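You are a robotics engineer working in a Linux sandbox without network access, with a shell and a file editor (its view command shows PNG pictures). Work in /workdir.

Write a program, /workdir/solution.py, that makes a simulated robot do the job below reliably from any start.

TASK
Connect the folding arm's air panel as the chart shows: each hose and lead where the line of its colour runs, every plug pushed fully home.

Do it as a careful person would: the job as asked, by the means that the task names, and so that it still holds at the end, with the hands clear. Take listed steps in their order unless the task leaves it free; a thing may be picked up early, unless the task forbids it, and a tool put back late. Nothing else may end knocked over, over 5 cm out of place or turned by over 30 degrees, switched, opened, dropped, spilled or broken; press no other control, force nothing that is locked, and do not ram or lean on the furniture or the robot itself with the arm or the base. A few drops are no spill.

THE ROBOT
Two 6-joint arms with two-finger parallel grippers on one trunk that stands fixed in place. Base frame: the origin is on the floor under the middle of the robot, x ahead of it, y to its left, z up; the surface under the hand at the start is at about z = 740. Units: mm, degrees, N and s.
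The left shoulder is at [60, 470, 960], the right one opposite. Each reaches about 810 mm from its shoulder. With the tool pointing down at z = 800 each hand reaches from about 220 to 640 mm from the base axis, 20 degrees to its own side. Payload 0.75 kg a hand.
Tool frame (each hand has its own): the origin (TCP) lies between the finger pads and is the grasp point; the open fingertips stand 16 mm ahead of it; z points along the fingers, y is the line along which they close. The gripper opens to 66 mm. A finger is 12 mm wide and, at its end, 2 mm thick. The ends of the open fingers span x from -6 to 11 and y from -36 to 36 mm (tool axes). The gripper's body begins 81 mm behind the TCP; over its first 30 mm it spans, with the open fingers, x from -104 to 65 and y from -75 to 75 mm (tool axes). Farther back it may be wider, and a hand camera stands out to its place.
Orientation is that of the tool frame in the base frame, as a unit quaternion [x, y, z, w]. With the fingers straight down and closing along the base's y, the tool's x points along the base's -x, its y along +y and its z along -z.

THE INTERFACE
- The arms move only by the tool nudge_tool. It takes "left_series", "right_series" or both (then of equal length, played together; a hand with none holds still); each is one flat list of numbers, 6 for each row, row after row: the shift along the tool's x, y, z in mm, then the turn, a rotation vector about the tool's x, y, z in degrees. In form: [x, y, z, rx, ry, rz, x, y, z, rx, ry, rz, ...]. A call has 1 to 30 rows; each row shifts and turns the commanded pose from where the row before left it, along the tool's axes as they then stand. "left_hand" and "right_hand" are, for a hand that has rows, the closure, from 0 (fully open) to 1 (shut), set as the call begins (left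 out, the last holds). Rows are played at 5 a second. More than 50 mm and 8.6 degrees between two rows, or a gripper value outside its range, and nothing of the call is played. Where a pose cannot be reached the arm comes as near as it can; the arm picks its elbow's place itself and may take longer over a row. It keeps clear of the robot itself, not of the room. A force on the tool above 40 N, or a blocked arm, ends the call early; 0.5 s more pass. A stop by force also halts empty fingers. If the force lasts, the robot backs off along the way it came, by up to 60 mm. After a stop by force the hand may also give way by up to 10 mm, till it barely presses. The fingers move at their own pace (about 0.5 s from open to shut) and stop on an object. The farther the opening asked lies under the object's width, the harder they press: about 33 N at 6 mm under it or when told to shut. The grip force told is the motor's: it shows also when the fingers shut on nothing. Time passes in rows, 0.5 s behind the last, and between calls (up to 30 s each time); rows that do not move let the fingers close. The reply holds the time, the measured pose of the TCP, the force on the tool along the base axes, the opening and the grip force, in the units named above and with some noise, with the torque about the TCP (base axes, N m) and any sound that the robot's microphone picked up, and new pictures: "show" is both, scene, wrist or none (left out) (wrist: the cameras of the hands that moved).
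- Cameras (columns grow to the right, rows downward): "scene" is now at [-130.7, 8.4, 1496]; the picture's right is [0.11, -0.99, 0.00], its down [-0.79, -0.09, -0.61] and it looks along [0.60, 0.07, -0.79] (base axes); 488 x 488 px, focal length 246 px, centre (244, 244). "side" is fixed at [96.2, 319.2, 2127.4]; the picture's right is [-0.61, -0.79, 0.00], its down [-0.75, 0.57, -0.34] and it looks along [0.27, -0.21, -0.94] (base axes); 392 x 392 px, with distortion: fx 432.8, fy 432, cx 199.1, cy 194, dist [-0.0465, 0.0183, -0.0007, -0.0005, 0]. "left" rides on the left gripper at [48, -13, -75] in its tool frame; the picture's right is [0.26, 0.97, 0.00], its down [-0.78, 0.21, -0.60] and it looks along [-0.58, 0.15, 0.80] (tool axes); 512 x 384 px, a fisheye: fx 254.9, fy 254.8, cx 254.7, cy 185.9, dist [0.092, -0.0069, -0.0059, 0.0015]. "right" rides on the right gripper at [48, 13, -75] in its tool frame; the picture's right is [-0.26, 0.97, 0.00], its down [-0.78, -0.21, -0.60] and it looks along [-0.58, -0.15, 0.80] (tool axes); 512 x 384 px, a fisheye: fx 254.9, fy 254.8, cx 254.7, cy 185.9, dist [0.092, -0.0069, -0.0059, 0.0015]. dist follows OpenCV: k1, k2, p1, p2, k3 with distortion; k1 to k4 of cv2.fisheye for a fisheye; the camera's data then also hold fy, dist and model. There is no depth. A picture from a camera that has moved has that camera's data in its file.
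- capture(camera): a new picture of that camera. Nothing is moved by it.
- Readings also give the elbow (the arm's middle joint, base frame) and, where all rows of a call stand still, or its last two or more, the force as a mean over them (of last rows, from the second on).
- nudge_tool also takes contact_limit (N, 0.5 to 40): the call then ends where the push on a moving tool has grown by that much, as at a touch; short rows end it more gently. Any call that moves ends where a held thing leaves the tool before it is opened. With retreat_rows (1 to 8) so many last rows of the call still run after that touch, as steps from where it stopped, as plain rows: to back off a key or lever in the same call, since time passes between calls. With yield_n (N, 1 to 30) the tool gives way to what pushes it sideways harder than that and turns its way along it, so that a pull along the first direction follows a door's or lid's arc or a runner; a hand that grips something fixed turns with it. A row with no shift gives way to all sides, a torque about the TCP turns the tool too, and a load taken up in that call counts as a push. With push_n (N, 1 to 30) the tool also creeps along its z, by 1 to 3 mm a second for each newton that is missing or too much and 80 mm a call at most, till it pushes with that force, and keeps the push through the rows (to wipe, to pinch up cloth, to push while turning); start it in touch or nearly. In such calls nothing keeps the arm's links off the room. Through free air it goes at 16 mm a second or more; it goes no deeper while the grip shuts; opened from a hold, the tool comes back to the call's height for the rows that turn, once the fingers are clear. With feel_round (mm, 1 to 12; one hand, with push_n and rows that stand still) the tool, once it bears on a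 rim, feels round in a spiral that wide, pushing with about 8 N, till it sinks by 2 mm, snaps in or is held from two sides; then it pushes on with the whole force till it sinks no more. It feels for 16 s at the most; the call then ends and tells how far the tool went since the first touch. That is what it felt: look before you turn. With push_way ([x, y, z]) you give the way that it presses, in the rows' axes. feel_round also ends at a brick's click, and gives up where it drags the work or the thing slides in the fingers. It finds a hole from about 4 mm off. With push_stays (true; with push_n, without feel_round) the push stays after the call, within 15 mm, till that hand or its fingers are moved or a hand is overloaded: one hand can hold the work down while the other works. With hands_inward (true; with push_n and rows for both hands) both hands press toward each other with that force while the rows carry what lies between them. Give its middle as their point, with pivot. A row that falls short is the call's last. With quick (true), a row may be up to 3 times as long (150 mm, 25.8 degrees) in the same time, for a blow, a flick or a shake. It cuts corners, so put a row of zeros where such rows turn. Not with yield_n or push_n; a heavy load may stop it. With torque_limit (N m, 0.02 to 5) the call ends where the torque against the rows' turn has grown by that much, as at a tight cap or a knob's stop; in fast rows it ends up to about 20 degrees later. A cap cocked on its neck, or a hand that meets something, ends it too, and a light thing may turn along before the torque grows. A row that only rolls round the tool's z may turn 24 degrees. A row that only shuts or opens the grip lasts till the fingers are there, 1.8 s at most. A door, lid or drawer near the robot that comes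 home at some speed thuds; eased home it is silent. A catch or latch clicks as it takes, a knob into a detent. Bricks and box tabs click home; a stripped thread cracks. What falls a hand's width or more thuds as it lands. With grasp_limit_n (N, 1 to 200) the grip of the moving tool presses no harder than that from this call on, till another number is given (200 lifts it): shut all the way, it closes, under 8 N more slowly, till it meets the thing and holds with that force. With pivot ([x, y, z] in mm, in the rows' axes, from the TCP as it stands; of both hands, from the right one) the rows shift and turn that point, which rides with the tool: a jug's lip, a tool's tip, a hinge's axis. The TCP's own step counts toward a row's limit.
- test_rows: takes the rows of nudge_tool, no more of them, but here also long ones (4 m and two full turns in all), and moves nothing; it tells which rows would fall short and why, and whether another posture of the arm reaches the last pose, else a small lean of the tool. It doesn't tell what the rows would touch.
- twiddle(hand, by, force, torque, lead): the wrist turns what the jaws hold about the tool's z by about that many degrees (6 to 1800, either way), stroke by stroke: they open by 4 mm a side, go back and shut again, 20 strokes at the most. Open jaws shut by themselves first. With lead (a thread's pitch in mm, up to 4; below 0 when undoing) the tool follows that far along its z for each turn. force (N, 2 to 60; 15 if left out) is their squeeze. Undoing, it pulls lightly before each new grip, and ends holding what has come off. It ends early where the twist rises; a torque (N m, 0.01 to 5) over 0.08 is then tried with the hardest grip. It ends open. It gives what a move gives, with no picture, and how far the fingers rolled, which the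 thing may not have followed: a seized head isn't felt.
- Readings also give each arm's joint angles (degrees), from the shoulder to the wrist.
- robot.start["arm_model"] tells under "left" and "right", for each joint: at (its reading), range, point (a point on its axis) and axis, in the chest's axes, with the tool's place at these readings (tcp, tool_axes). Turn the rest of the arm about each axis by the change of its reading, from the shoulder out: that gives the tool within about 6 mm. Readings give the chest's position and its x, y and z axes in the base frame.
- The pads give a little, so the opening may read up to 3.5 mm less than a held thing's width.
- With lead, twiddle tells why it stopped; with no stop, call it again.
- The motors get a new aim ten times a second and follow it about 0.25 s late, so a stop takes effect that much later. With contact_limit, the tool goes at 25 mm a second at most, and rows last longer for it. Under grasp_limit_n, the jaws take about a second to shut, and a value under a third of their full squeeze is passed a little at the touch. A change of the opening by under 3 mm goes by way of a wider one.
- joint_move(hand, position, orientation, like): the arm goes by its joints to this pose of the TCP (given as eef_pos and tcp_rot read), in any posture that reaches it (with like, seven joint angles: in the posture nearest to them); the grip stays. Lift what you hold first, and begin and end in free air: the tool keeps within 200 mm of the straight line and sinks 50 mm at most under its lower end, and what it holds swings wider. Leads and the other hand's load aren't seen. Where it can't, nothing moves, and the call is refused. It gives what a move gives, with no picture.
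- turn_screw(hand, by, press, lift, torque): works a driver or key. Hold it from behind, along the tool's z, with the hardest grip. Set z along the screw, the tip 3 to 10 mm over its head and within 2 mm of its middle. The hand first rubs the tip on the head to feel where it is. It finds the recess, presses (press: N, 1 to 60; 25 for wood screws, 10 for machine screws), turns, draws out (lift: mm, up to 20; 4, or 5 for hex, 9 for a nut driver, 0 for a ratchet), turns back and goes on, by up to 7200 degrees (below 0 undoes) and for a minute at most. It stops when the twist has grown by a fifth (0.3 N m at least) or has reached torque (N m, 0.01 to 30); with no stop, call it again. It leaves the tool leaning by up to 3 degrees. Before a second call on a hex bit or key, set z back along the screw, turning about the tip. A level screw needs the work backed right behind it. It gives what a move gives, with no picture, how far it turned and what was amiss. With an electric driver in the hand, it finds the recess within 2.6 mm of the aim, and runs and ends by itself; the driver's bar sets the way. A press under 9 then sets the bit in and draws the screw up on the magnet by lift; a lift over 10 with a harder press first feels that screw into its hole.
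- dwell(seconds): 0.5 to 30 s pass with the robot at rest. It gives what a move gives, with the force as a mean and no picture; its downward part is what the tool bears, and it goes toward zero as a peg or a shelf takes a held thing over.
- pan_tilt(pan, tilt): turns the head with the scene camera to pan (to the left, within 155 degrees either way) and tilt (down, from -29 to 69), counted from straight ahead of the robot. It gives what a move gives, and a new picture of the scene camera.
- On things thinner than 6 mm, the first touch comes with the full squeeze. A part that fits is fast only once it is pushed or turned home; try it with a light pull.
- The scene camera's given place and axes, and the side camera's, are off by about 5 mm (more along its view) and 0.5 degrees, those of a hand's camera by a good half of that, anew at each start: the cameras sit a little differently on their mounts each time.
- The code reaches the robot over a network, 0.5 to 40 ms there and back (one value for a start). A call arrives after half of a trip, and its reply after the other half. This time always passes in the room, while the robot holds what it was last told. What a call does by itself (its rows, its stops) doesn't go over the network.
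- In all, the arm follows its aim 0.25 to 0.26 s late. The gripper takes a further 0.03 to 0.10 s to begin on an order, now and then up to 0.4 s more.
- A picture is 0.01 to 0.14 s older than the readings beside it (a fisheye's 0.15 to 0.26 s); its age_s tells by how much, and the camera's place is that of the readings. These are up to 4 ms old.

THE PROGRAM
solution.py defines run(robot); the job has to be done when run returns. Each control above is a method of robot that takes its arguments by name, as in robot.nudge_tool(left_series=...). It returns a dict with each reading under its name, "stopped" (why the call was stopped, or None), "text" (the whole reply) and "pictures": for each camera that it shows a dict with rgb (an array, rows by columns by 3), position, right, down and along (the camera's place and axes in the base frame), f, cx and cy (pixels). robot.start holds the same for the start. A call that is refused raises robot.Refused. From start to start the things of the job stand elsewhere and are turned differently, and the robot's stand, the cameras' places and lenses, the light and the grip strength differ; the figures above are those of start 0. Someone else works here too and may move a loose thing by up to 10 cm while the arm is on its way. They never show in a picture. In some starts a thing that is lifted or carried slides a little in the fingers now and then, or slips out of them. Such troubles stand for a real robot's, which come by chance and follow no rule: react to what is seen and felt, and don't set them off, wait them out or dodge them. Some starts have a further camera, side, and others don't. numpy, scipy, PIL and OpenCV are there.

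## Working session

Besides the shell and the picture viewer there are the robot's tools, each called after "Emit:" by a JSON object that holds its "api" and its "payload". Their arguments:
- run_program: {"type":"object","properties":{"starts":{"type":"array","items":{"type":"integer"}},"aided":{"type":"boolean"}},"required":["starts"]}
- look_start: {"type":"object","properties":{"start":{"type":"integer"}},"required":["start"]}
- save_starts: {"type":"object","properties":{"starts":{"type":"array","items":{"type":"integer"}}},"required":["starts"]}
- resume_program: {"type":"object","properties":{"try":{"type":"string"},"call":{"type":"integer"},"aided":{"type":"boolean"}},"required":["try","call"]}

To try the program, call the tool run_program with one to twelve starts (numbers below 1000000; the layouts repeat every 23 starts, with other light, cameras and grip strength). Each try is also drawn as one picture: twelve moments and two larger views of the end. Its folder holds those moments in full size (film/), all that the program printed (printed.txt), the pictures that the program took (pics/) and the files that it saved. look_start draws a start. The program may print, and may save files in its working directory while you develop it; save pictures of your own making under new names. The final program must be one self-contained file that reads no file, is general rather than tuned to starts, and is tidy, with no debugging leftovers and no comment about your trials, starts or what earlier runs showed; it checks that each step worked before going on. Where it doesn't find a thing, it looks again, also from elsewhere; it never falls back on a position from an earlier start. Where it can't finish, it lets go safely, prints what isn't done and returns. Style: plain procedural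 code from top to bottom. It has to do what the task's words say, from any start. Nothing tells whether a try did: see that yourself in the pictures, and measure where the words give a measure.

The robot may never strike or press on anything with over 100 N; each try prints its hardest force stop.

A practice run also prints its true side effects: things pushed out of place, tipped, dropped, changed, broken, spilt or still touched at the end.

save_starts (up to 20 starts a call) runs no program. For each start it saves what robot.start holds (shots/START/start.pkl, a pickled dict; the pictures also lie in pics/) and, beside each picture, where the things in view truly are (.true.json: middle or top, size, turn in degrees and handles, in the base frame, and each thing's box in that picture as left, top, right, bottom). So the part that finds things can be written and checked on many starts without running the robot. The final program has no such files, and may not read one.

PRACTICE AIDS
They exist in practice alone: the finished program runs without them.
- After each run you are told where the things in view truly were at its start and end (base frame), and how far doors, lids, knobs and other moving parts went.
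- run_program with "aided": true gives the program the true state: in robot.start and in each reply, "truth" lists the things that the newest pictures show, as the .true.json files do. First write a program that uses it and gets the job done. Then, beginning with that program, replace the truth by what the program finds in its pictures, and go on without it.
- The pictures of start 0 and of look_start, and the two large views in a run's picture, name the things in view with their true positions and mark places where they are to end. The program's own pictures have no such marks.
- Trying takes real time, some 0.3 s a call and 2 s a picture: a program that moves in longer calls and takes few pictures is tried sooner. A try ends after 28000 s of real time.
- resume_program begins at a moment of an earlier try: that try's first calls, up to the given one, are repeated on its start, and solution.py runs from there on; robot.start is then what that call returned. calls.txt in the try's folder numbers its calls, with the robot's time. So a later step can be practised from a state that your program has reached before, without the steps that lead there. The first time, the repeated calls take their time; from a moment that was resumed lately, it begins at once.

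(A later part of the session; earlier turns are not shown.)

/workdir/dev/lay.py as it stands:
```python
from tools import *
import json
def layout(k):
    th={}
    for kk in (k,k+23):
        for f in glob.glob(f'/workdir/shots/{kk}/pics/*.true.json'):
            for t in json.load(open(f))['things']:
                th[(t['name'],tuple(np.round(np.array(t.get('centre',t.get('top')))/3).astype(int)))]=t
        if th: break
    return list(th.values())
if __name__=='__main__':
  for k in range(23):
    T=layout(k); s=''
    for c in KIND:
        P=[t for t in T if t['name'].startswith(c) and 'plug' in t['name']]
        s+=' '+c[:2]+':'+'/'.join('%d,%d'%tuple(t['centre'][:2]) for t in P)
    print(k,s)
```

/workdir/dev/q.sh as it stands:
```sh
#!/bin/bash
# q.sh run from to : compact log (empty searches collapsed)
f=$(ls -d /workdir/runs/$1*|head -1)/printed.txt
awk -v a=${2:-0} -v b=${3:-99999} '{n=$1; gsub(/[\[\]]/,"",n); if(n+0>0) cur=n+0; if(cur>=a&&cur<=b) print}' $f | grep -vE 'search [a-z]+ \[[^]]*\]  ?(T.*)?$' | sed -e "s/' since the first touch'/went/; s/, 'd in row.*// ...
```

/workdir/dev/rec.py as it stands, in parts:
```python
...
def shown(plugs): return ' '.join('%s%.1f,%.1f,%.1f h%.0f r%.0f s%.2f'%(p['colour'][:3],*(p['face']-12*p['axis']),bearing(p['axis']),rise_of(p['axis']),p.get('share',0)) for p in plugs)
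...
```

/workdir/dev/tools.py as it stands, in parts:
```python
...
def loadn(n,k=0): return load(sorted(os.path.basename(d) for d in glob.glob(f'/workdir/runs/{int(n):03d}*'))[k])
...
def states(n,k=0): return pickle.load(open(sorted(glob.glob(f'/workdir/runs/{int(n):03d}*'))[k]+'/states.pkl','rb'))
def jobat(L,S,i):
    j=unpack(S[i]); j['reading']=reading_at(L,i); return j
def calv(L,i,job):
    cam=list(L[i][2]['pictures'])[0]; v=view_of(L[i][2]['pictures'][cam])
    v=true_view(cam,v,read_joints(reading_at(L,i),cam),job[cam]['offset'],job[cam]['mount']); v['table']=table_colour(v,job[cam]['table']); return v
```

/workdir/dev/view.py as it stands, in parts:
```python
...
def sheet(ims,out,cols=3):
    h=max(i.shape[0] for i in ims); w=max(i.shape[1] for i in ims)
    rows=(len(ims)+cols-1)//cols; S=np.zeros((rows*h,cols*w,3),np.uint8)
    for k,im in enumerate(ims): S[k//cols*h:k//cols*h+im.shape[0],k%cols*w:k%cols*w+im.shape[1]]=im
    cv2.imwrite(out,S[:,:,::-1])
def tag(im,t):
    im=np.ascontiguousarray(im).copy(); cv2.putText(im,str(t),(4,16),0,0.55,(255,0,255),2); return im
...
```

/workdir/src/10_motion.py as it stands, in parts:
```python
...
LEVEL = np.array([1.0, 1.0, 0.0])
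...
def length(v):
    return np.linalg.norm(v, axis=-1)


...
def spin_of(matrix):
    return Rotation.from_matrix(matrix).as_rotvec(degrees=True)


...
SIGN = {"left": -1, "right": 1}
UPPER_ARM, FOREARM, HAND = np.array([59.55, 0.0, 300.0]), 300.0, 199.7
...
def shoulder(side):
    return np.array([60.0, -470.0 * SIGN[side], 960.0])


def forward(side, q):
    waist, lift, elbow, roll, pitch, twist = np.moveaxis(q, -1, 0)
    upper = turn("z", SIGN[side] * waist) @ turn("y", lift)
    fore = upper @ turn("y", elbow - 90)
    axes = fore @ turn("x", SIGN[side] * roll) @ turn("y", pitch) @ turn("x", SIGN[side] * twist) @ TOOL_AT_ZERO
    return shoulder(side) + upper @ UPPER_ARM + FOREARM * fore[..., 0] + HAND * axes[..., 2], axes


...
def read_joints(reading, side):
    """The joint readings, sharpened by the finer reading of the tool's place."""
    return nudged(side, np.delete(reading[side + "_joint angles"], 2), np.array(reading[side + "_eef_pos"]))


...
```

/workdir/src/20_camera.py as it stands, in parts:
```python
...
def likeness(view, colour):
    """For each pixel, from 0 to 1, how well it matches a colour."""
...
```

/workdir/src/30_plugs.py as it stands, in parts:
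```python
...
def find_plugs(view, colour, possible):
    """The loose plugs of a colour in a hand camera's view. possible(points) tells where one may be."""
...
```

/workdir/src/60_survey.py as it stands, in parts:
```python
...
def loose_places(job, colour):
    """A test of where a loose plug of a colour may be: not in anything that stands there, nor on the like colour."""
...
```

View /workdir/runs/011_start0/film.png

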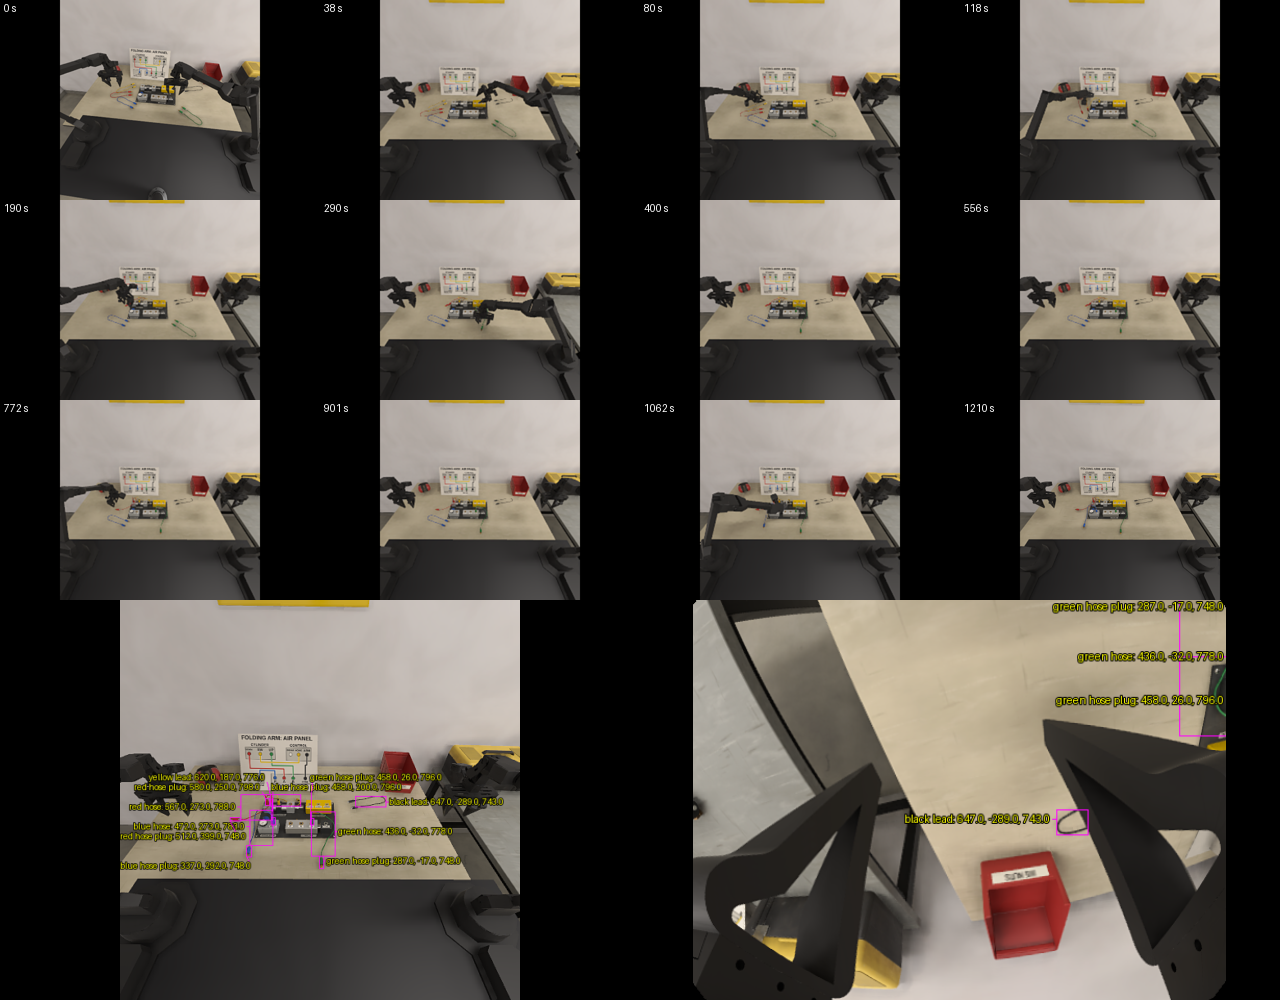

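```bash
cd /workdir; dev/q.sh 011_start0 330 900 150 | grep -vE ' down | near |held|settle' | head -90; python3 dev/lay.py
```

```text
392 search red [472. 359. 740.] red562.9,327.5,747.2 h127 r-0 s0.72 T568,326,747/90 T577,291,761/41
392 PLAN red DOWN 8.7 left (180, 0, 5) ('red500.3,373.0,747.5 h-80 r0 s0.00', (180, 0, 5)) t 606.2
399 grip 13.6 [-15. -0. 9.6] F[ 1. 0. 11.]
405 laid [ 1.9 -0.4 2. ] F[ 2. -1. 7.] T508,375,750/93 T522,305,748/89
410 search red [500. 375. 740.] red517.6,307.1,753.6 h109 r17 s0.90 red558.4,342.5,746.6 h-5 r-0 s0.60 T562,341,748/90 T523,306,750/79
410 PLAN red DOWN 7.9 left (0, 12, 45) None t 635.9
418 grip 13.2 [ 5.3 -0. 19.2] F[-2. -1. 7.]
420 plug in DOWN left cost 1.0 -72.0
422 socket [-1. -2.1 -1.6] 6 True
424 socket [-1.6 -0.8 -1.8] 5 True
425 over [ 0.6 1. 18.1] F[ 1. -1. 3.] T579,254,815/1 T519,307,749/81
 [426] None {went: [-1.9, -1.4, -0.3]}
427 felt [-0. -0.8 12.9] False F[ 1. 0. 10.] T578,252,810/1 T520,307,749/81
431 socket [-1.3 -1.3 -1.4] 5 True
433 socket [-0.9 -0.9 -1.1] 5 True
434 over [ 0.5 1.1 18.1] F[-8. 1. 2.] T581,252,814/2 T519,307,749/80
 [435] SANK {went: [-1.5, -0.1, -11.5]
436 felt [ 0.4 -1.2 1.7] False F[-7. 2. 10.] T580,250,798/1 T519,307,749/81
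441 search red [542. 414. 740.] red516.7,307.5,746.5 h107 r0 s0.85 T580,250,798/1 T519,307,749/81
441 PLAN red A 9.0 left (180, 0, 20) ('red501.5,401.3,747.5 h40 r0 s0.00', (180, 0, 20)) t 697.3
450 grip 13.6 [-13.3 -0. 3.6] F[-2. 0. 3.]
455 laid [ 1.5 -1.9 2.1] F[-10. -1. 8.] T580,250,798/0 T507,403,749/82
460 search red [500. 400. 740.] red506.6,382.3,747.4 h91 r0 s1.00 T580,250,798/0 T512,381,748/90
460 PLAN red A 8.6 left (180, 0, 5) ('red526.0,451.7,747.5 h60 r0 s0.00', (180, 0, 5)) t 723.6
467 grip 13.4 [-15.9 0. 9.2] F[-8. 2. 14.]
472 laid [ 1.1 -1.5 -0.2] F[ 2. -1. 2.] T580,250,798/0 T530,452,748/90
477 search red [525. 450. 740.] red543.7,403.6,747.9 h70 r0 s1.00 T580,250,798/0 T548,402,748/90
477 PLAN red A 8.4 left (180, 0, 5) ('red501.5,401.3,747.5 h40 r0 s0.00', (180, 0, 5)) t 746.5
484 grip 13.6 [-14.9 0. 9.5] F[-2. 2. 16.]
489 laid [ 1.2 -0.4 1.7] F[-1. 1. 10.] T580,250,798/0 T506,403,750/103
494 search red [500. 400. 740.] red506.6,400.8,748.7 h85 r-0 s1.00 T580,250,798/0 T512,399,748/90
494 PLAN red A 8.6 left (0, 0, 5) ('red551.0,451.7,747.5 h60 r0 s0.00', (0, 0, 5)) t 767.8
514 search red [506. 399. 740.] red508.0,399.9,749.0 h86 r-0 s0.97 T580,250,798/0 T512,399,748/90
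514 PLAN red A 8.6 left (0, 0, 5) ('red551.0,451.7,747.5 h60 r0 s0.00', (0, 0, 5)) t 787.8
532 search red [508. 398. 740.] red507.6,400.1,748.2 h85 r-0 s0.93 T580,250,798/0 T512,399,748/90
532 PLAN red A 8.6 left (0, 0, 5) ('red551.0,451.7,747.5 h60 r0 s0.00', (0, 0, 5)) t 806.3
562 search red [420. 210. 740.] red496.0,393.4,765.5 h77 r-14 s0.82 T580,250,798/0 T512,399,748/90
562 PLAN red A 2.7 left (0, 0, 45) None t 838.1
570 search red [420. 420. 740.] red494.9,401.4,766.2 h113 r36 s0.95 T580,250,798/0 T512,399,748/90
570 PLAN red A 9.3 left (180, 0, 20) ('red501.9,375.7,747.5 h20 r0 s0.00', (180, 0, 20)) t 850.4
584 search red [420. 210. 740.] red496.5,394.1,765.1 h73 r-17 s0.93 T580,250,798/0 T512,399,748/90
584 PLAN red A 1.7 left (0, 0, 45) None t 872.5
598 search red [420. 210. 740.] red495.8,394.3,765.2 h75 r-17 s0.88 red588.6,251.8,796.0 h-2 r-22 s0.68 T580,250,798/0 T512,399,748/90
598 PLAN red A 1.6 left (0, 0, 45) None t 892.3
604 search black [ 586. -198. 740.] bla586.3,-195.4,747.6 h107 r-0 s0.93 bla632.3,-182.0,747.1 h107 r-0 s0.90 T594,-192,746/90 T640,-179,746/90
604 PLAN black ARM 6.2 right (0, -12, 39) None t 905.1
608 search black [ 587. -197. 740.] bla585.4,-196.3,747.1 h107 r-0 s0.90 bla630.9,-183.1,747.4 h107 r-0 s0.90 T594,-192,746/90 T640,-179,746/90
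608 PLAN black ARM 6.2 right (0, -12, 39) None t 915.3
612 search black [ 586. -198. 740.] bla630.8,-182.8,747.4 h107 r-0 s0.88 bla585.3,-196.0,747.1 h107 r-0 s0.85 T594,-192,746/90 T640,-179,746/90
612 PLAN black ARM 6.2 right (0, -12, 39) None t 925.6
616 search black [ 586. -198. 740.] bla631.2,-182.9,747.4 h107 r-0 s0.97 T594,-192,746/90 T640,-179,746/90
616 PLAN black ARM 14.7 right (0, -22, 20) ('bla551.9,-225.7,746.5 h-20 r0 s0.00', (0, 0, 20)) t 935.8
620 search black [ 632. -185. 740.] bla631.8,-183.7,747.6 h107 r-0 s0.88 T594,-192,746/90 T640,-179,746/90
620 PLAN black ARM 14.7 right (0, -22, 20) ('bla551.9,-225.7,746.5 h-20 r0 s0.00', (0, 0, 20)) t 947.4
624 search black [ 632. -186. 740.] bla631.0,-183.8,747.6 h107 r-0 s0.88 bla587.0,-110.9,786.0 h29 r-36 s0.57 T594,-192,746/90 T640,-179,746/90
624 PLAN black ARM 14.7 right (0, -22, 20) ('bla551.9,-225.7,746.5 h-20 r0 s0.00', (0, 0, 20)) t 959.4
628 search black [ 632. -186. 740.] bla632.6,-183.1,747.3 h107 r-0 s0.90 T594,-192,746/90 T640,-179,746/90
628 PLAN black ARM 14.8 right (0, -22, 20) ('bla551.9,-225.7,746.5 h-20 r0 s0.00', (0, 0, 20)) t 971.5
632 search black [ 633. -185. 740.] bla632.3,-183.3,747.4 h107 r-0 s0.90 T594,-192,746/90 T640,-179,746/90
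632 PLAN black ARM 14.7 right (0, -22, 20) ('bla551.9,-225.7,746.5 h-20 r0 s0.00', (0, 0, 20)) t 983.6
636 search black [ 633. -185. 740.] bla629.7,-184.1,747.6 h107 r-0 s0.93 T594,-192,746/90 T640,-179,746/90
636 PLAN black ARM 14.6 right (0, -22, 20) ('bla551.9,-225.7,746.5 h-20 r0 s0.00', (0, 0, 20)) t 995.5
640 search black [ 630. -186. 740.] bla632.3,-183.2,747.5 h107 r-0 s0.93 bla574.5,-202.9,778.7 h84 r-42 s0.57 T594,-192,746/90 T640,-179,746/90
640 PLAN black ARM 3.4 right (0, -12, 45) None t 1008.4
644 search black [ 574. -204. 740.] bla630.5,-182.9,747.6 h107 r-0 s0.97 bla560.6,-207.5,787.4 h74 r-40 s0.57 T594,-192,746/90 T640,-179,746/90
644 PLAN black ARM 2.6 right (0, 0, 45) None t 1018.2
648 search black [ 560. -209. 740.] bla632.2,-182.7,747.9 h107 r-0 s0.97 bla573.3,-201.4,780.4 h82 r-42 s0.65 T594,-192,746/90 T640,-179,746/90
648 PLAN black ARM 3.4 right (0, -12, 45) None t 1029.0
654 search blue [379. 282. 740.] blu334.3,298.6,747.1 h-112 r-0 s1.00 blu378.3,280.8,748.0 h-112 r-0 s1.00 T339,300,747/90 T383,281,747/90
654 PLAN blue OUT 1.6 left (0, 0, 45) None t 1042.5
663 grip 13.6 [ 9.9 -0. 19. ] F[-11. 6. 17.]
665 plug in OUT left cost 0.4 32.0
667 socket [ 2.7 -0.7 0.2] 2 True
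671 socket [ 2.3 -0.7 0. ] 2 True
673 over [ 0. 0.1 18.4] F[-1. 0. -4.] T336,293,748/90 T459,200,814/2
 [674] None {went: [6.1, 10.0, -1.1]}
675 felt [12.6 5.2 13.5] False F[-1. -0. 9.] T336,293,748/90 T471,205,810/3
679 socket [ 1.7 -1.1 -0.2] 2 True
681 socket [ 1.8 -0.7 -0.3] 2 True
682 over [ 0. 0.3 16.8] F[-1. -0. 2.] T337,293,748/90 T458,200,813/2
 [683] SANK {went: [-0.3, -0.1, -5.9], 'heard': 'snap'
684 felt [ 1.2 1. -0. ] True F[-3. 2. 9.] T337,292,748/90 T458,200,796/1
689 search blue [342. 326. 740.] blu332.7,292.8,745.9 h-178 r-0 s0.68 T337,292,748/90 T458,200,796/1
689 PLAN blue P 3.5 left (0, 12, 45) None t 1097.3
710 search blue [335. 293. 740.] blu333.0,292.8,746.4 h-178 r-0 s0.72 blu492.3,176.5,748.4 h155 r-0 s0.57 T337,292,748/90 T458,200,796/1
710 PLAN blue P 3.4 left (0, 12, 45) None t 1116.5
727 search blue [335. 293. 740.] blu333.9,292.8,745.9 h-178 r-0 s0.78 T337,292,748/90 T458,200,796/1
727 PLAN blue P 3.4 left (0, 12, 45) None t 1132.5
home: ['SW', 'B', 'DOWN', 'OUT']
real 2087 sim 1209.8 2, the hardest at 40 N
0  re:476,354/517,370 gr:342,-133/381,-162 bl:339,300/383,281 ye:591,344/633,370 bl:594,-192/640,-179
1  re:486,326/533,337 gr:326,-134/370,-114 bl:294,188/341,189 ye:661,281/702,305 bl:405,-195/452,-186
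2  re:472,339/520,342 gr:385,-197/433,-198 bl:286,242/327,217 ye:575,323/623,327 bl:497,-242/542,-226
3  re:501,311/549,304 gr:403,-191/451,-187 bl:398,334/445,343 ye:603,304/646,281 bl:576,-214/624,-215
4  re:457,300/499,324 gr:321,-151/365,-132 bl:308,175/347,204 ye:670,295/710,322 bl:502,-237/550,-241
5  re:498,306/546,307 gr:341,-206/387,-221 bl:408,338/453,354 ye:644,345/689,328 bl:519,-205/566,-193
6  re:476,310/523,303 gr:387,-253/430,-247 bl:345,272/385,298 ye:566,350/614,346 bl:533,-236/554,-274
7  re:497,287/536,316 gr:419,-189/465,-195 bl:340,295/387,296 ye:597,332/645,328 bl:501,-209/548,-214
8  re:443,294/489,282 gr:321,-230/360,-202 bl:321,229/363,252 ye:559,367/607,365 bl:564,-236/610,-223
9  re:472,327/512,327 gr:346,-223/392,-208 bl:318,219/362,201 ye:599,306/633,330 bl:477,-224/525,-228
10  re:502,316/550,310 gr:375,-178/416,-203 bl:372,294/420,287 ye:614,335/659,317 bl:512,-206/559,-199
11  re:487,335/531,327 gr:386,-204/438,-197 bl:294,261/336,282 ye:634,286/683,283 bl:512,-197/544,-233
12  re:471,353/518,348 gr:390,-233/436,-221 bl:323,251/367,231 ye:604,367/645,341 bl:575,-229/620,-247
13  re:430,345/478,349 gr:275,-81/316,-106 bl:290,229/330,255 ye:567,327/614,333 bl:510,-180/553,-202
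14  re:471,336/519,342 gr:281,-76/328,-86 bl:379,279/417,308 ye:564,291/612,293 bl:580,-197/628,-191
15  re:493,261/540,253 gr:271,-267/316,-249 bl:391,234/437,220 ye:600,189/644,208 bl:554,-337/601,-327
16  re:495,325/543,324 gr:329,-131/373,-112 bl:394,331/442,329 ye:655,322/701,335 bl:450,-198/493,-220
17  re:504,304/552,306 gr:319,-105/367,-103 bl:313,229/353,255 ye:654,308/702,305 bl:588,-202/627,-230
18  re:462,300/514,314 gr:336,-191/382,-175 bl:369,330/410,296 ye:629,321/672,302 bl:571,-244/618,-235
19  re:497,313/544,306 gr:351,-196/398,-186 bl:308,203/353,217 ye:602,317/649,305 bl:546,-212/586,-185
20  re:486,368/532,379 gr:287,-120/331,-138 bl:305,261/352,249 ye:597,383/645,379 bl:549,-205/590,-180
21  re:482,227/529,231 gr:280,-220/328,-224 bl:390,205/438,212 ye:580,190/627,198 bl:542,-300/589,-295
22  re:493,210/534,184 gr:300,-178/348,-179 bl:378,232/419,208 ye:592,249/639,239 bl:628,-294/671,-273
```

```bash
cd /workdir/dev; cat > t15.py <<'E'
from tools import *
L=loadn(11); ims=[]
for i in (60,63,96,100,146,151,160,424,427,436,671,675):
    p=list(L[i][2]['pictures'].values())[0]['rgb']
    ims.append(tag(cv2.resize(p[90:260,150:330],None,fx=2.2,fy=2.2,interpolation=cv2.INTER_CUBIC) if list(L[i][2]['pictures'])[0]=='right' else cv2.resize(p[90:260,180:360],None,fx=2.2,fy=2.2,interpolation=cv2.INTER_CUBIC),i))
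sheet(ims,'/workdir/v/s.png',4)
E
python3 t15.py; python3 view.py 011_start0 60,146 2 1; cp ../v/s.png ../v/s2.png; python3 t15.py
```

```text
(no output)
```

View /workdir/v/s.png

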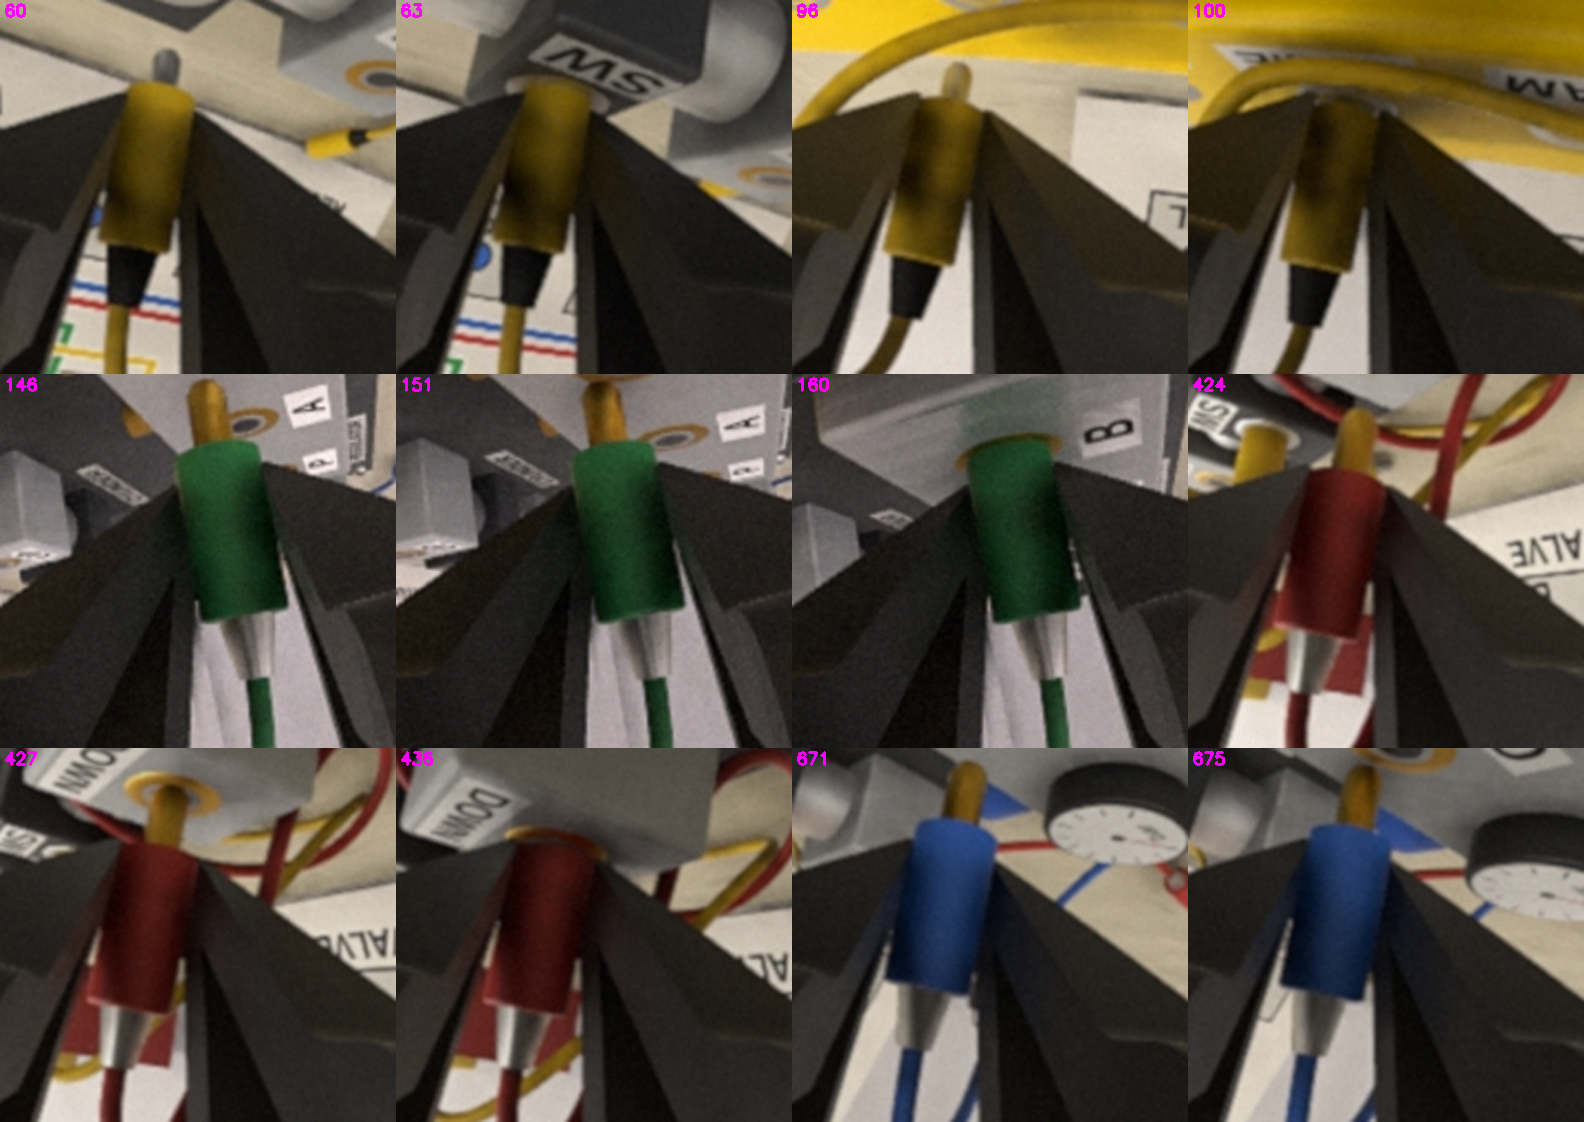

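View /workdir/v/s2.png

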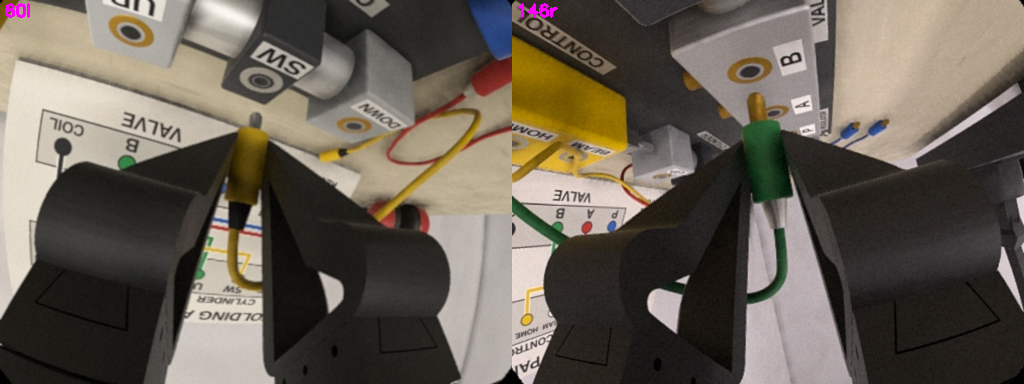

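```bash
cd /workdir/dev; python3 view.py 011_start0 604,606,618,642 2 1.3; cat > t16.py <<'E'
from tools import *
L=loadn(11); S=states(11)
def jac(side,q):
    p,r=forward(side,q); P,R=forward(side,q+0.01*np.eye(6))
    return np.c_[(P-p)/0.01,spin_of(R@r.T)/0.01]   # rows: joints; mm/deg, deg/deg
for side in SIGN:
    X=[];Y=[];Q=[]
    for i in S:
        if i<46 or L[i][0]!='nudge_tool' or side+'_series' not in L[i][1] or not S[i][side]['sure'] or L[i][2]['stopped'] or 'push_n' in L[i][1]: continue
        r=L[i][2]; q=read_joints(r,side); J=jac(side,q+S[i][side]['offset']*0)
        F=np.array(r[side+'_contact_force']);T=np.array(r[side+'_torque'])
        tau=J[:,:3]@F/1000*57.3+J[:,3:]@T
        X.append(S[i][side]['aim']-q);Y.append(tau);Q.append(q)
    X=np.array(X);Y=np.array(Y);Q=np.array(Q)
    for j in range(6):
        A=np.c_[X[:,j],np.ones(len(X))]
        if j in(1,2):
            pl,ax=forward(side,Q); A=np.c_[A,length((pl-HAND*ax[...,2]-shoulder(side))*LEVEL)/1000]
        res=least_squares(lambda c:(A@c-Y[:,j])/0.1,np.zeros(A.shape[1]),loss='soft_l1').x
        print(side,j,len(X),res,'rms',np.median(np.abs(A@res-Y[:,j])).round(3),'sd',Y[:,j].std().round(2),'x pct',np.percentile(X[:,j],[2,25,50,75,98]))
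E
python3 t16.py
```

```text
left 0 299 [-0.01 -0.03] rms 0.245 sd 0.43 x pct [-4.11 -0.18 -0.    0.17  2.08]
left 1 299 [-0.04 -0.01  0.02] rms 0.971 sd 2.1 x pct [-38.7   -1.75  -0.24   0.9    3.03]
left 2 299 [ 0.01 -3.03  7.31] rms 1.668 sd 1.91 x pct [-2.74 -0.75 -0.27  0.32 25.78]
left 3 299 [ 0.   -0.01] rms 0.116 sd 0.22 x pct [-10.28  -0.5   -0.15   0.13   6.51]
left 4 299 [-0.    0.15] rms 1.0 sd 1.37 x pct [-7.7  -0.33 -0.01  0.35 10.04]
left 5 299 [0.   0.01] rms 0.023 sd 0.06 x pct [-51.42  -0.37   0.01   0.37   8.94]
right 0 126 [0.   0.01] rms 0.223 sd 0.44 x pct [-0.43 -0.15 -0.02  0.17  3.43]
right 1 126 [-0.06 -0.67  2.24] rms 0.593 sd 1.45 x pct [-17.42  -2.33  -0.55  -0.05   6.98]
right 2 126 [-0.06 -2.37  7.83] rms 1.381 sd 1.8 x pct [-3.25 -0.91 -0.59  0.07  8.63]
right 3 126 [ 0.01 -0.02] rms 0.074 sd 0.16 x pct [-8.91 -0.13  0.04  0.53  1.33]
right 4 126 [0.   0.34] rms 1.034 sd 1.15 x pct [-7.16 -0.22  0.06  0.37  9.05]
right 5 126 [0. 0.] rms 0.023 sd 0.03 x pct [-3.99 -0.55 -0.04  0.19  5.61]
```

View /workdir/v/s.png

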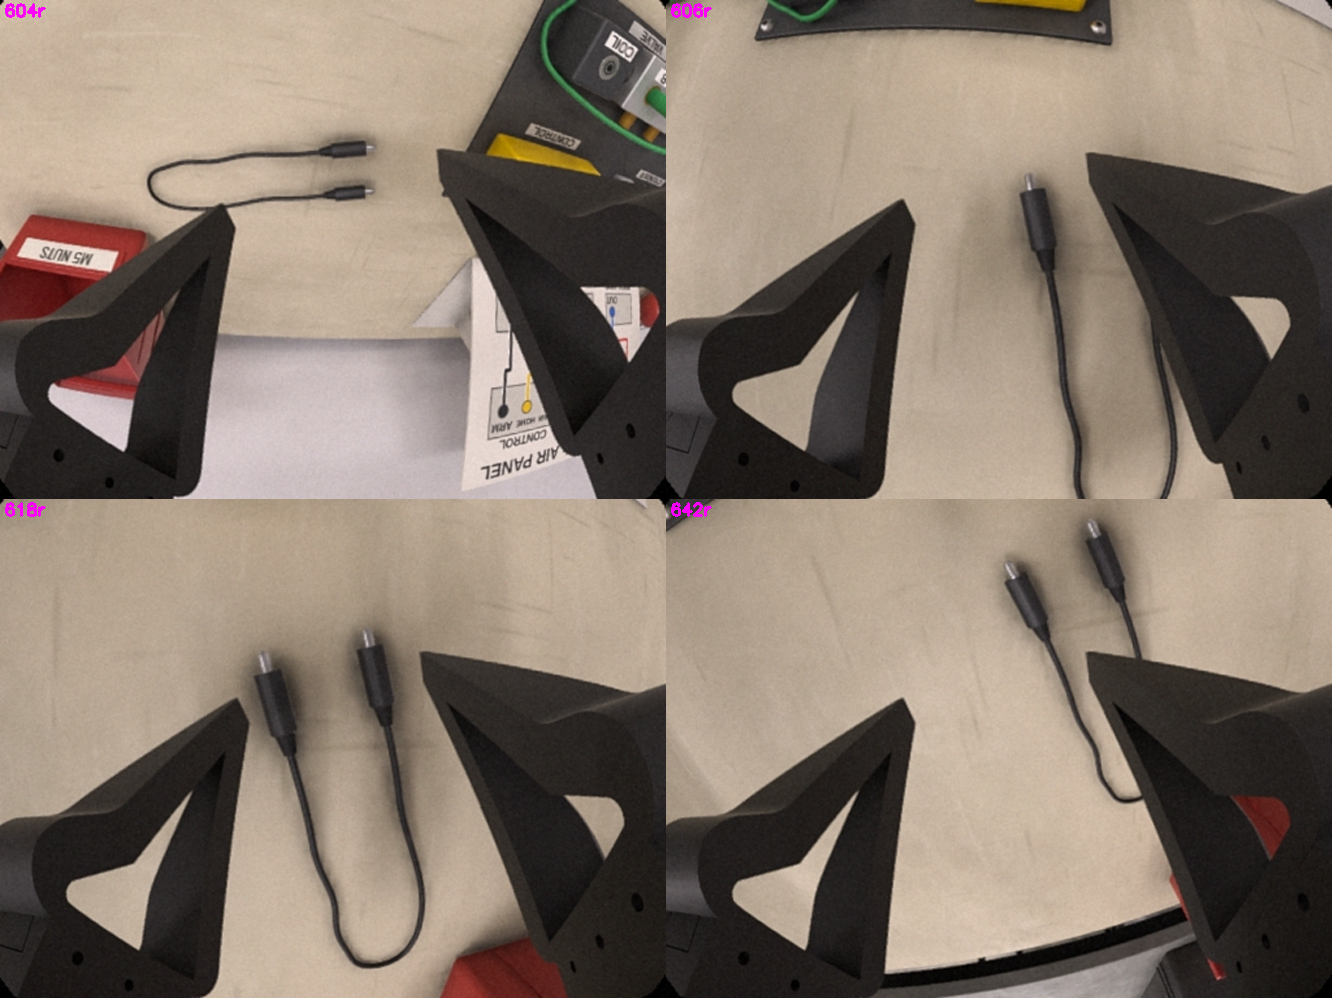

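```bash
cd /workdir/dev; sed -i "s/or not S\[i\]\[side\]\['sure'\]/or i-1 not in S or not S[i-1][side]['sure']/; s/X.append(S\[i\]/X.append(S[i-1]/" t16.py; python3 t16.py; cat > t17.py <<'E'
from tools import *
L=loadn(11); S=states(11)
for i in (606,618):
    job=jobat(L,S,i); v=calv(L,i,job); print(v['table'])
    P=find_plugs(v,'black',loose_places(job,'black')); print(shown(P))
    radius=6.5; view=v
    depth = cv2.GaussianBlur(cv2.distanceTransform(np.uint8(likeness(view, 'black') > 0.5), cv2.DIST_L2, 5), (0, 0), 1)
    rows, columns = np.nonzero((depth > 2.5) & (depth == cv2.dilate(depth, np.ones((9, 9)))))
    print([(c,r,depth[r,c].round(1)) for r,c in zip(rows.tolist(),columns.tolist()) if 180<c<320 and 100<r<220])
    cv2.imwrite(f'/workdir/v/b{i}.png',np.uint8(likeness(v,'black')*255))
    print(v['rgb'][165,270:300:2].tolist())
E
python3 t17.py
```

```text
left 0 299 [-0.32 -0.01] rms 0.245 sd 0.43 x pct [-0.42 -0.13  0.01  0.15  0.51]
left 1 299 [-0.82 -0.8   0.82] rms 0.868 sd 2.1 x pct [-2.87 -1.35 -0.12  0.81  1.53]
left 2 299 [-2.73 -2.04  3.71] rms 0.703 sd 1.91 x pct [-1.24 -0.63 -0.26  0.21  0.75]
left 3 299 [-0.06 -0.02] rms 0.113 sd 0.22 x pct [-1.   -0.37 -0.14  0.07  0.74]
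left 4 299 [-1.05  0.15] rms 0.919 sd 1.37 x pct [-1.17 -0.23 -0.01  0.22  0.75]
left 5 299 [-0.03  0.01] rms 0.022 sd 0.06 x pct [-0.68 -0.27  0.01  0.3   1.  ]
right 0 126 [-0.47  0.02] rms 0.197 sd 0.44 x pct [-0.4  -0.13 -0.01  0.14  0.49]
right 1 126 [-0.45 -0.83  2.07] rms 0.663 sd 1.45 x pct [-2.75 -1.34 -0.39  0.16  1.24]
right 2 126 [-2.83 -2.13  3.74] rms 0.758 sd 1.8 x pct [-1.21 -0.78 -0.51  0.02  0.39]
right 3 126 [-0.07 -0.01] rms 0.085 sd 0.16 x pct [-0.46 -0.09  0.1   0.53  1.04]
right 4 126 [-1.39  0.53] rms 0.875 sd 1.15 x pct [-0.61 -0.21  0.04  0.28  0.62]
right 5 126 [-0.01  0.  ] rms 0.022 sd 0.03 x pct [-0.8  -0.49 -0.09  0.15  0.5 ]
[185.78 168.21 149.06]

[(291, 180, np.float32(15.0)), (293, 189, np.float32(15.1))]
[[123, 109, 94], [124, 110, 98], [120, 109, 100], [57, 51, 48], [52, 49, 50], [70, 66, 68], [72, 70, 72], [66, 63, 65], [53, 49, 52], [49, 43, 45], [41, 37, 39], [43, 38, 38], [41, 36, 36], [66, 60, 56], [82, 72, 63]]
[185.15 166.99 147.73]

[(290, 138, np.float32(18.6)), (214, 154, np.float32(20.6)), (305, 213, np.float32(7.9))]
[[145, 131, 113], [145, 131, 113], [145, 127, 114], [133, 117, 104], [123, 110, 94], [116, 105, 89], [107, 95, 82], [98, 87, 77], [98, 87, 77], [79, 71, 66], [35, 33, 29], [37, 33, 35], [39, 38, 37], [39, 36, 37], [36, 33, 34]]
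```

```bash
cd /workdir/dev; cat > t16.py <<'E'
from tools import *
L=loadn(11); S=states(11)
def jac(side,q):
    p,r=forward(side,q); P,R=forward(side,q+0.01*np.eye(6))
    return np.c_[(P-p)/0.01*57.3/1000,spin_of(R@r.T)/0.01]   # rows: joints; m/rad
for side in SIGN:
    X=[];W=[];JJ=[];Q=[]
    for i in S:
        if i<46 or L[i][0]!='nudge_tool' or side+'_series' not in L[i][1] or i-1 not in S or not S[i-1][side]['sure'] or L[i][2]['stopped'] or 'push_n' in L[i][1]: continue
        r=L[i][2]; q=read_joints(r,side); JJ.append(jac(side,q))
        W.append(np.r_[r.get(side+'_mean force',r[side+'_contact_force']),r[side+'_torque']])
        X.append(S[i-1][side]['aim']-q);Q.append(q)
    X=np.array(X);W=np.array(W);JJ=np.array(JJ);Q=np.array(Q)
    pl,ax=forward(side,Q); reach=length((pl-HAND*ax[...,2]-shoulder(side))*LEVEL)/1000
    print(W.std(0))
    for lam in (1e-3,0.03,0.1,0.2,0.4,1,10):
      for damp in (1e-4,0.02,0.05):
        # wrench = argmin |J w - tau|^2 + damping
        D=np.diag([damp**2]*3+[lam**2]*3)
        M=np.linalg.solve(JJ.transpose(0,2,1)@JJ+D,JJ.transpose(0,2,1))
        def f(c):
            tau=-(X*c[:6]); tau[:,1]+=c[6]+c[7]*reach; tau[:,2]+=c[8]+c[9]*reach; tau[:,4]+=c[10]
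            return ((M@tau[...,None])[...,0]-W)
        res=least_squares(lambda c:(f(c)[:,:3]).ravel(),np.zeros(11),loss='soft_l1').x
        print(side,lam,damp,res,np.median(np.abs(f(res)),0))
E
python3 t16.py | cut -c1-170
```

```text
[5.4  3.4  5.97 0.11 0.13 0.06]
left 0.001 0.0001 [ 0.46  0.97  1.28 -0.08 -0.49 -0.2   0.29 -2.02 -0.04 -0.43 -0.12] [1.54 0.74 1.36 0.25 0.61 0.11]
left 0.001 0.02 [ 0.47  0.99  1.31 -0.07 -0.48 -0.2   0.29 -1.99 -0.07 -0.33 -0.11] [1.52 0.75 1.37 0.25 0.61 0.11]
left 0.001 0.05 [ 0.5   1.08  1.48 -0.02 -0.45 -0.18  0.33 -1.97 -0.22  0.19 -0.03] [1.55 0.72 1.35 0.24 0.59 0.11]
left 0.03 0.0001 [ 0.46  0.97  1.28 -0.08 -0.48 -0.2   0.29 -2.   -0.05 -0.42 -0.12] [1.54 0.73 1.36 0.25 0.61 0.11]
left 0.03 0.02 [ 0.47  0.99  1.32 -0.07 -0.48 -0.21  0.29 -1.98 -0.08 -0.32 -0.11] [1.51 0.75 1.36 0.25 0.61 0.12]
left 0.03 0.05 [ 0.5   1.08  1.48 -0.02 -0.45 -0.19  0.33 -1.96 -0.22  0.2  -0.03] [1.55 0.72 1.36 0.24 0.59 0.11]
left 0.1 0.0001 [ 0.48  0.98  1.31 -0.11 -0.47 -0.22  0.24 -1.89 -0.09 -0.33 -0.13] [1.54 0.74 1.37 0.25 0.6  0.12]
left 0.1 0.02 [ 0.49  1.    1.35 -0.09 -0.47 -0.23  0.24 -1.88 -0.12 -0.23 -0.12] [1.51 0.75 1.38 0.26 0.58 0.12]
left 0.1 0.05 [ 0.51  1.09  1.5  -0.03 -0.43 -0.2   0.28 -1.9  -0.27  0.26 -0.04] [1.54 0.73 1.34 0.24 0.57 0.11]
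left 0.2 0.0001 [ 0.5   1.03  1.4  -0.13 -0.38 -0.24  0.11 -1.61 -0.21 -0.02 -0.13] [1.55 0.77 1.36 0.26 0.55 0.12]
left 0.2 0.02 [ 0.5   1.04  1.43 -0.12 -0.37 -0.24  0.11 -1.62 -0.24  0.06 -0.12] [1.54 0.76 1.35 0.25 0.53 0.11]
left 0.2 0.05 [ 0.51  1.11  1.57 -0.03 -0.31 -0.21  0.17 -1.71 -0.38  0.49 -0.06] [1.57 0.75 1.27 0.24 0.51 0.1 ]
left 0.4 0.0001 [ 0.45  1.11  1.65  0.23  0.58 -0.15 -0.03 -1.23 -0.46  0.69 -0.05] [1.68 0.74 1.26 0.18 0.4  0.08]
left 0.4 0.02 [ 0.45  1.12  1.67  0.24  0.59 -0.15 -0.02 -1.26 -0.48  0.75 -0.04] [1.67 0.74 1.23 0.18 0.4  0.08]
left 0.4 0.05 [ 0.46  1.17  1.8   0.3   0.67 -0.13  0.03 -1.4  -0.61  1.06 -0.02] [1.65 0.75 1.29 0.18 0.4  0.07]
left 1 0.0001 [ 0.35  1.14  2.7   0.56  4.18  0.16 -0.72 -0.22 -1.52  2.87 -0.27] [1.86 0.75 1.44 0.16 0.29 0.06]
left 1 0.02 [ 0.36  1.15  2.72  0.55  4.2   0.16 -0.72 -0.23 -1.55  2.94 -0.27] [1.86 0.75 1.43 0.16 0.29 0.06]
left 1 0.05 [ 0.36  1.19  2.84  0.53  4.33  0.14 -0.73 -0.3  -1.72  3.3  -0.28] [1.85 0.77 1.43 0.15 0.29 0.06]
left 10 0.0001 [ 0.48  1.07  3.56  0.57  3.84  0.05 -0.82  0.35 -2.24  4.72 -0.22] [2.03 0.8  1.35 0.05 0.1  0.03]
left 10 0.02 [ 0.48  1.08  3.58  0.57  3.87 -0.08 -0.82  0.34 -2.28  4.79 -0.23] [2.01 0.79 1.35 0.06 0.1  0.03]
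left 10 0.05 [ 0.49  1.11  3.72  0.55  4.01 -0.7  -0.83  0.29 -2.44  5.14 -0.24] [2.02 0.78 1.36 0.06 0.1  0.03]
[4.64 3.7  3.51 0.12 0.12 0.05]
right 0.001 0.0001 [ 0.53  0.96  1.37  0.16 -0.44 -0.26  0.39 -2.55 -0.39  0.26 -0.03] [1.39 1.09 1.14 0.39 0.63 0.11]
right 0.001 0.02 [ 0.53  0.98  1.4   0.17 -0.44 -0.26  0.39 -2.58 -0.41  0.3  -0.03] [1.38 1.09 1.13 0.38 0.62 0.11]
right 0.001 0.05 [ 0.52  1.05  1.54  0.22 -0.44 -0.23  0.39 -2.65 -0.51  0.51 -0.03] [1.41 1.03 1.09 0.38 0.59 0.1 ]
right 0.03 0.0001 [ 0.53  0.97  1.37  0.16 -0.43 -0.27  0.39 -2.55 -0.39  0.27 -0.03] [1.39 1.1  1.13 0.39 0.63 0.11]
right 0.03 0.02 [ 0.53  0.98  1.4   0.17 -0.44 -0.26  0.39 -2.57 -0.41  0.31 -0.03] [1.38 1.09 1.13 0.38 0.62 0.11]
right 0.03 0.05 [ 0.52  1.05  1.54  0.23 -0.43 -0.23  0.39 -2.65 -0.51  0.52 -0.03] [1.42 1.03 1.08 0.37 0.59 0.1 ]
right 0.1 0.0001 [ 0.53  0.98  1.4   0.18 -0.42 -0.27  0.38 -2.53 -0.42  0.35 -0.03] [1.39 1.11 1.12 0.38 0.62 0.11]
right 0.1 0.02 [ 0.53  0.99  1.43  0.19 -0.42 -0.26  0.38 -2.55 -0.44  0.39 -0.03] [1.42 1.11 1.09 0.38 0.61 0.11]
right 0.1 0.05 [ 0.53  1.06  1.57  0.25 -0.41 -0.23  0.37 -2.62 -0.54  0.6  -0.03] [1.45 1.08 1.06 0.35 0.58 0.1 ]
right 0.2 0.0001 [ 0.54  1.01  1.48  0.26 -0.35 -0.27  0.32 -2.43 -0.53  0.61 -0.04] [1.47 1.1  1.04 0.36 0.57 0.1 ]
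right 0.2 0.02 [ 0.54  1.02  1.5   0.27 -0.35 -0.26  0.32 -2.45 -0.55  0.65 -0.04] [1.48 1.12 1.05 0.36 0.56 0.1 ]
right 0.2 0.05 [ 0.53  1.08  1.64  0.33 -0.33 -0.22  0.3  -2.49 -0.66  0.87 -0.04] [1.49 1.15 1.05 0.35 0.57 0.09]
right 0.4 0.0001 [ 0.54  1.08  1.71  0.73  0.15 -0.17  0.04 -1.87 -1.03  1.72 -0.11] [1.53 1.18 1.   0.28 0.57 0.09]
right 0.4 0.02 [ 0.54  1.09  1.73  0.75  0.16 -0.16  0.03 -1.88 -1.05  1.77 -0.11] [1.53 1.17 1.01 0.28 0.58 0.09]
right 0.4 0.05 [ 0.53  1.14  1.85  0.83  0.18 -0.12  0.02 -1.9  -1.15  1.99 -0.11] [1.53 1.14 1.03 0.28 0.59 0.09]
right 1 0.0001 [ 0.59  1.06  2.59  1.38  2.96  0.94 -0.42 -0.67 -2.32  4.65 -0.21] [1.18 1.15 1.17 0.21 0.4  0.08]
right 1 0.02 [ 0.59  1.06  2.61  1.38  2.98  0.94 -0.42 -0.69 -2.34  4.68 -0.21] [1.18 1.16 1.17 0.21 0.39 0.08]
right 1 0.05 [ 0.61  1.1   2.72  1.39  3.09  0.96 -0.42 -0.78 -2.43  4.84 -0.22] [1.21 1.16 1.17 0.21 0.4  0.08]
right 10 0.0001 [ 0.79  0.99  3.46  1.11  2.94 40.47 -0.25 -0.18 -3.15  6.36  0.11] [1.18 1.24 1.22 0.09 0.11 0.1 ]
right 10 0.02 [ 0.79  1.    3.48  1.11  2.96 40.46 -0.25 -0.2  -3.16  6.38  0.11] [1.18 1.24 1.22 0.09 0.11 0.1 ]
right 10 0.05 [ 0.79  1.03  3.6   1.1   3.08 40.37 -0.24 -0.3  -3.24  6.5   0.1 ] [1.19 1.22 1.18 0.09 0.11 0.1 ]
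```

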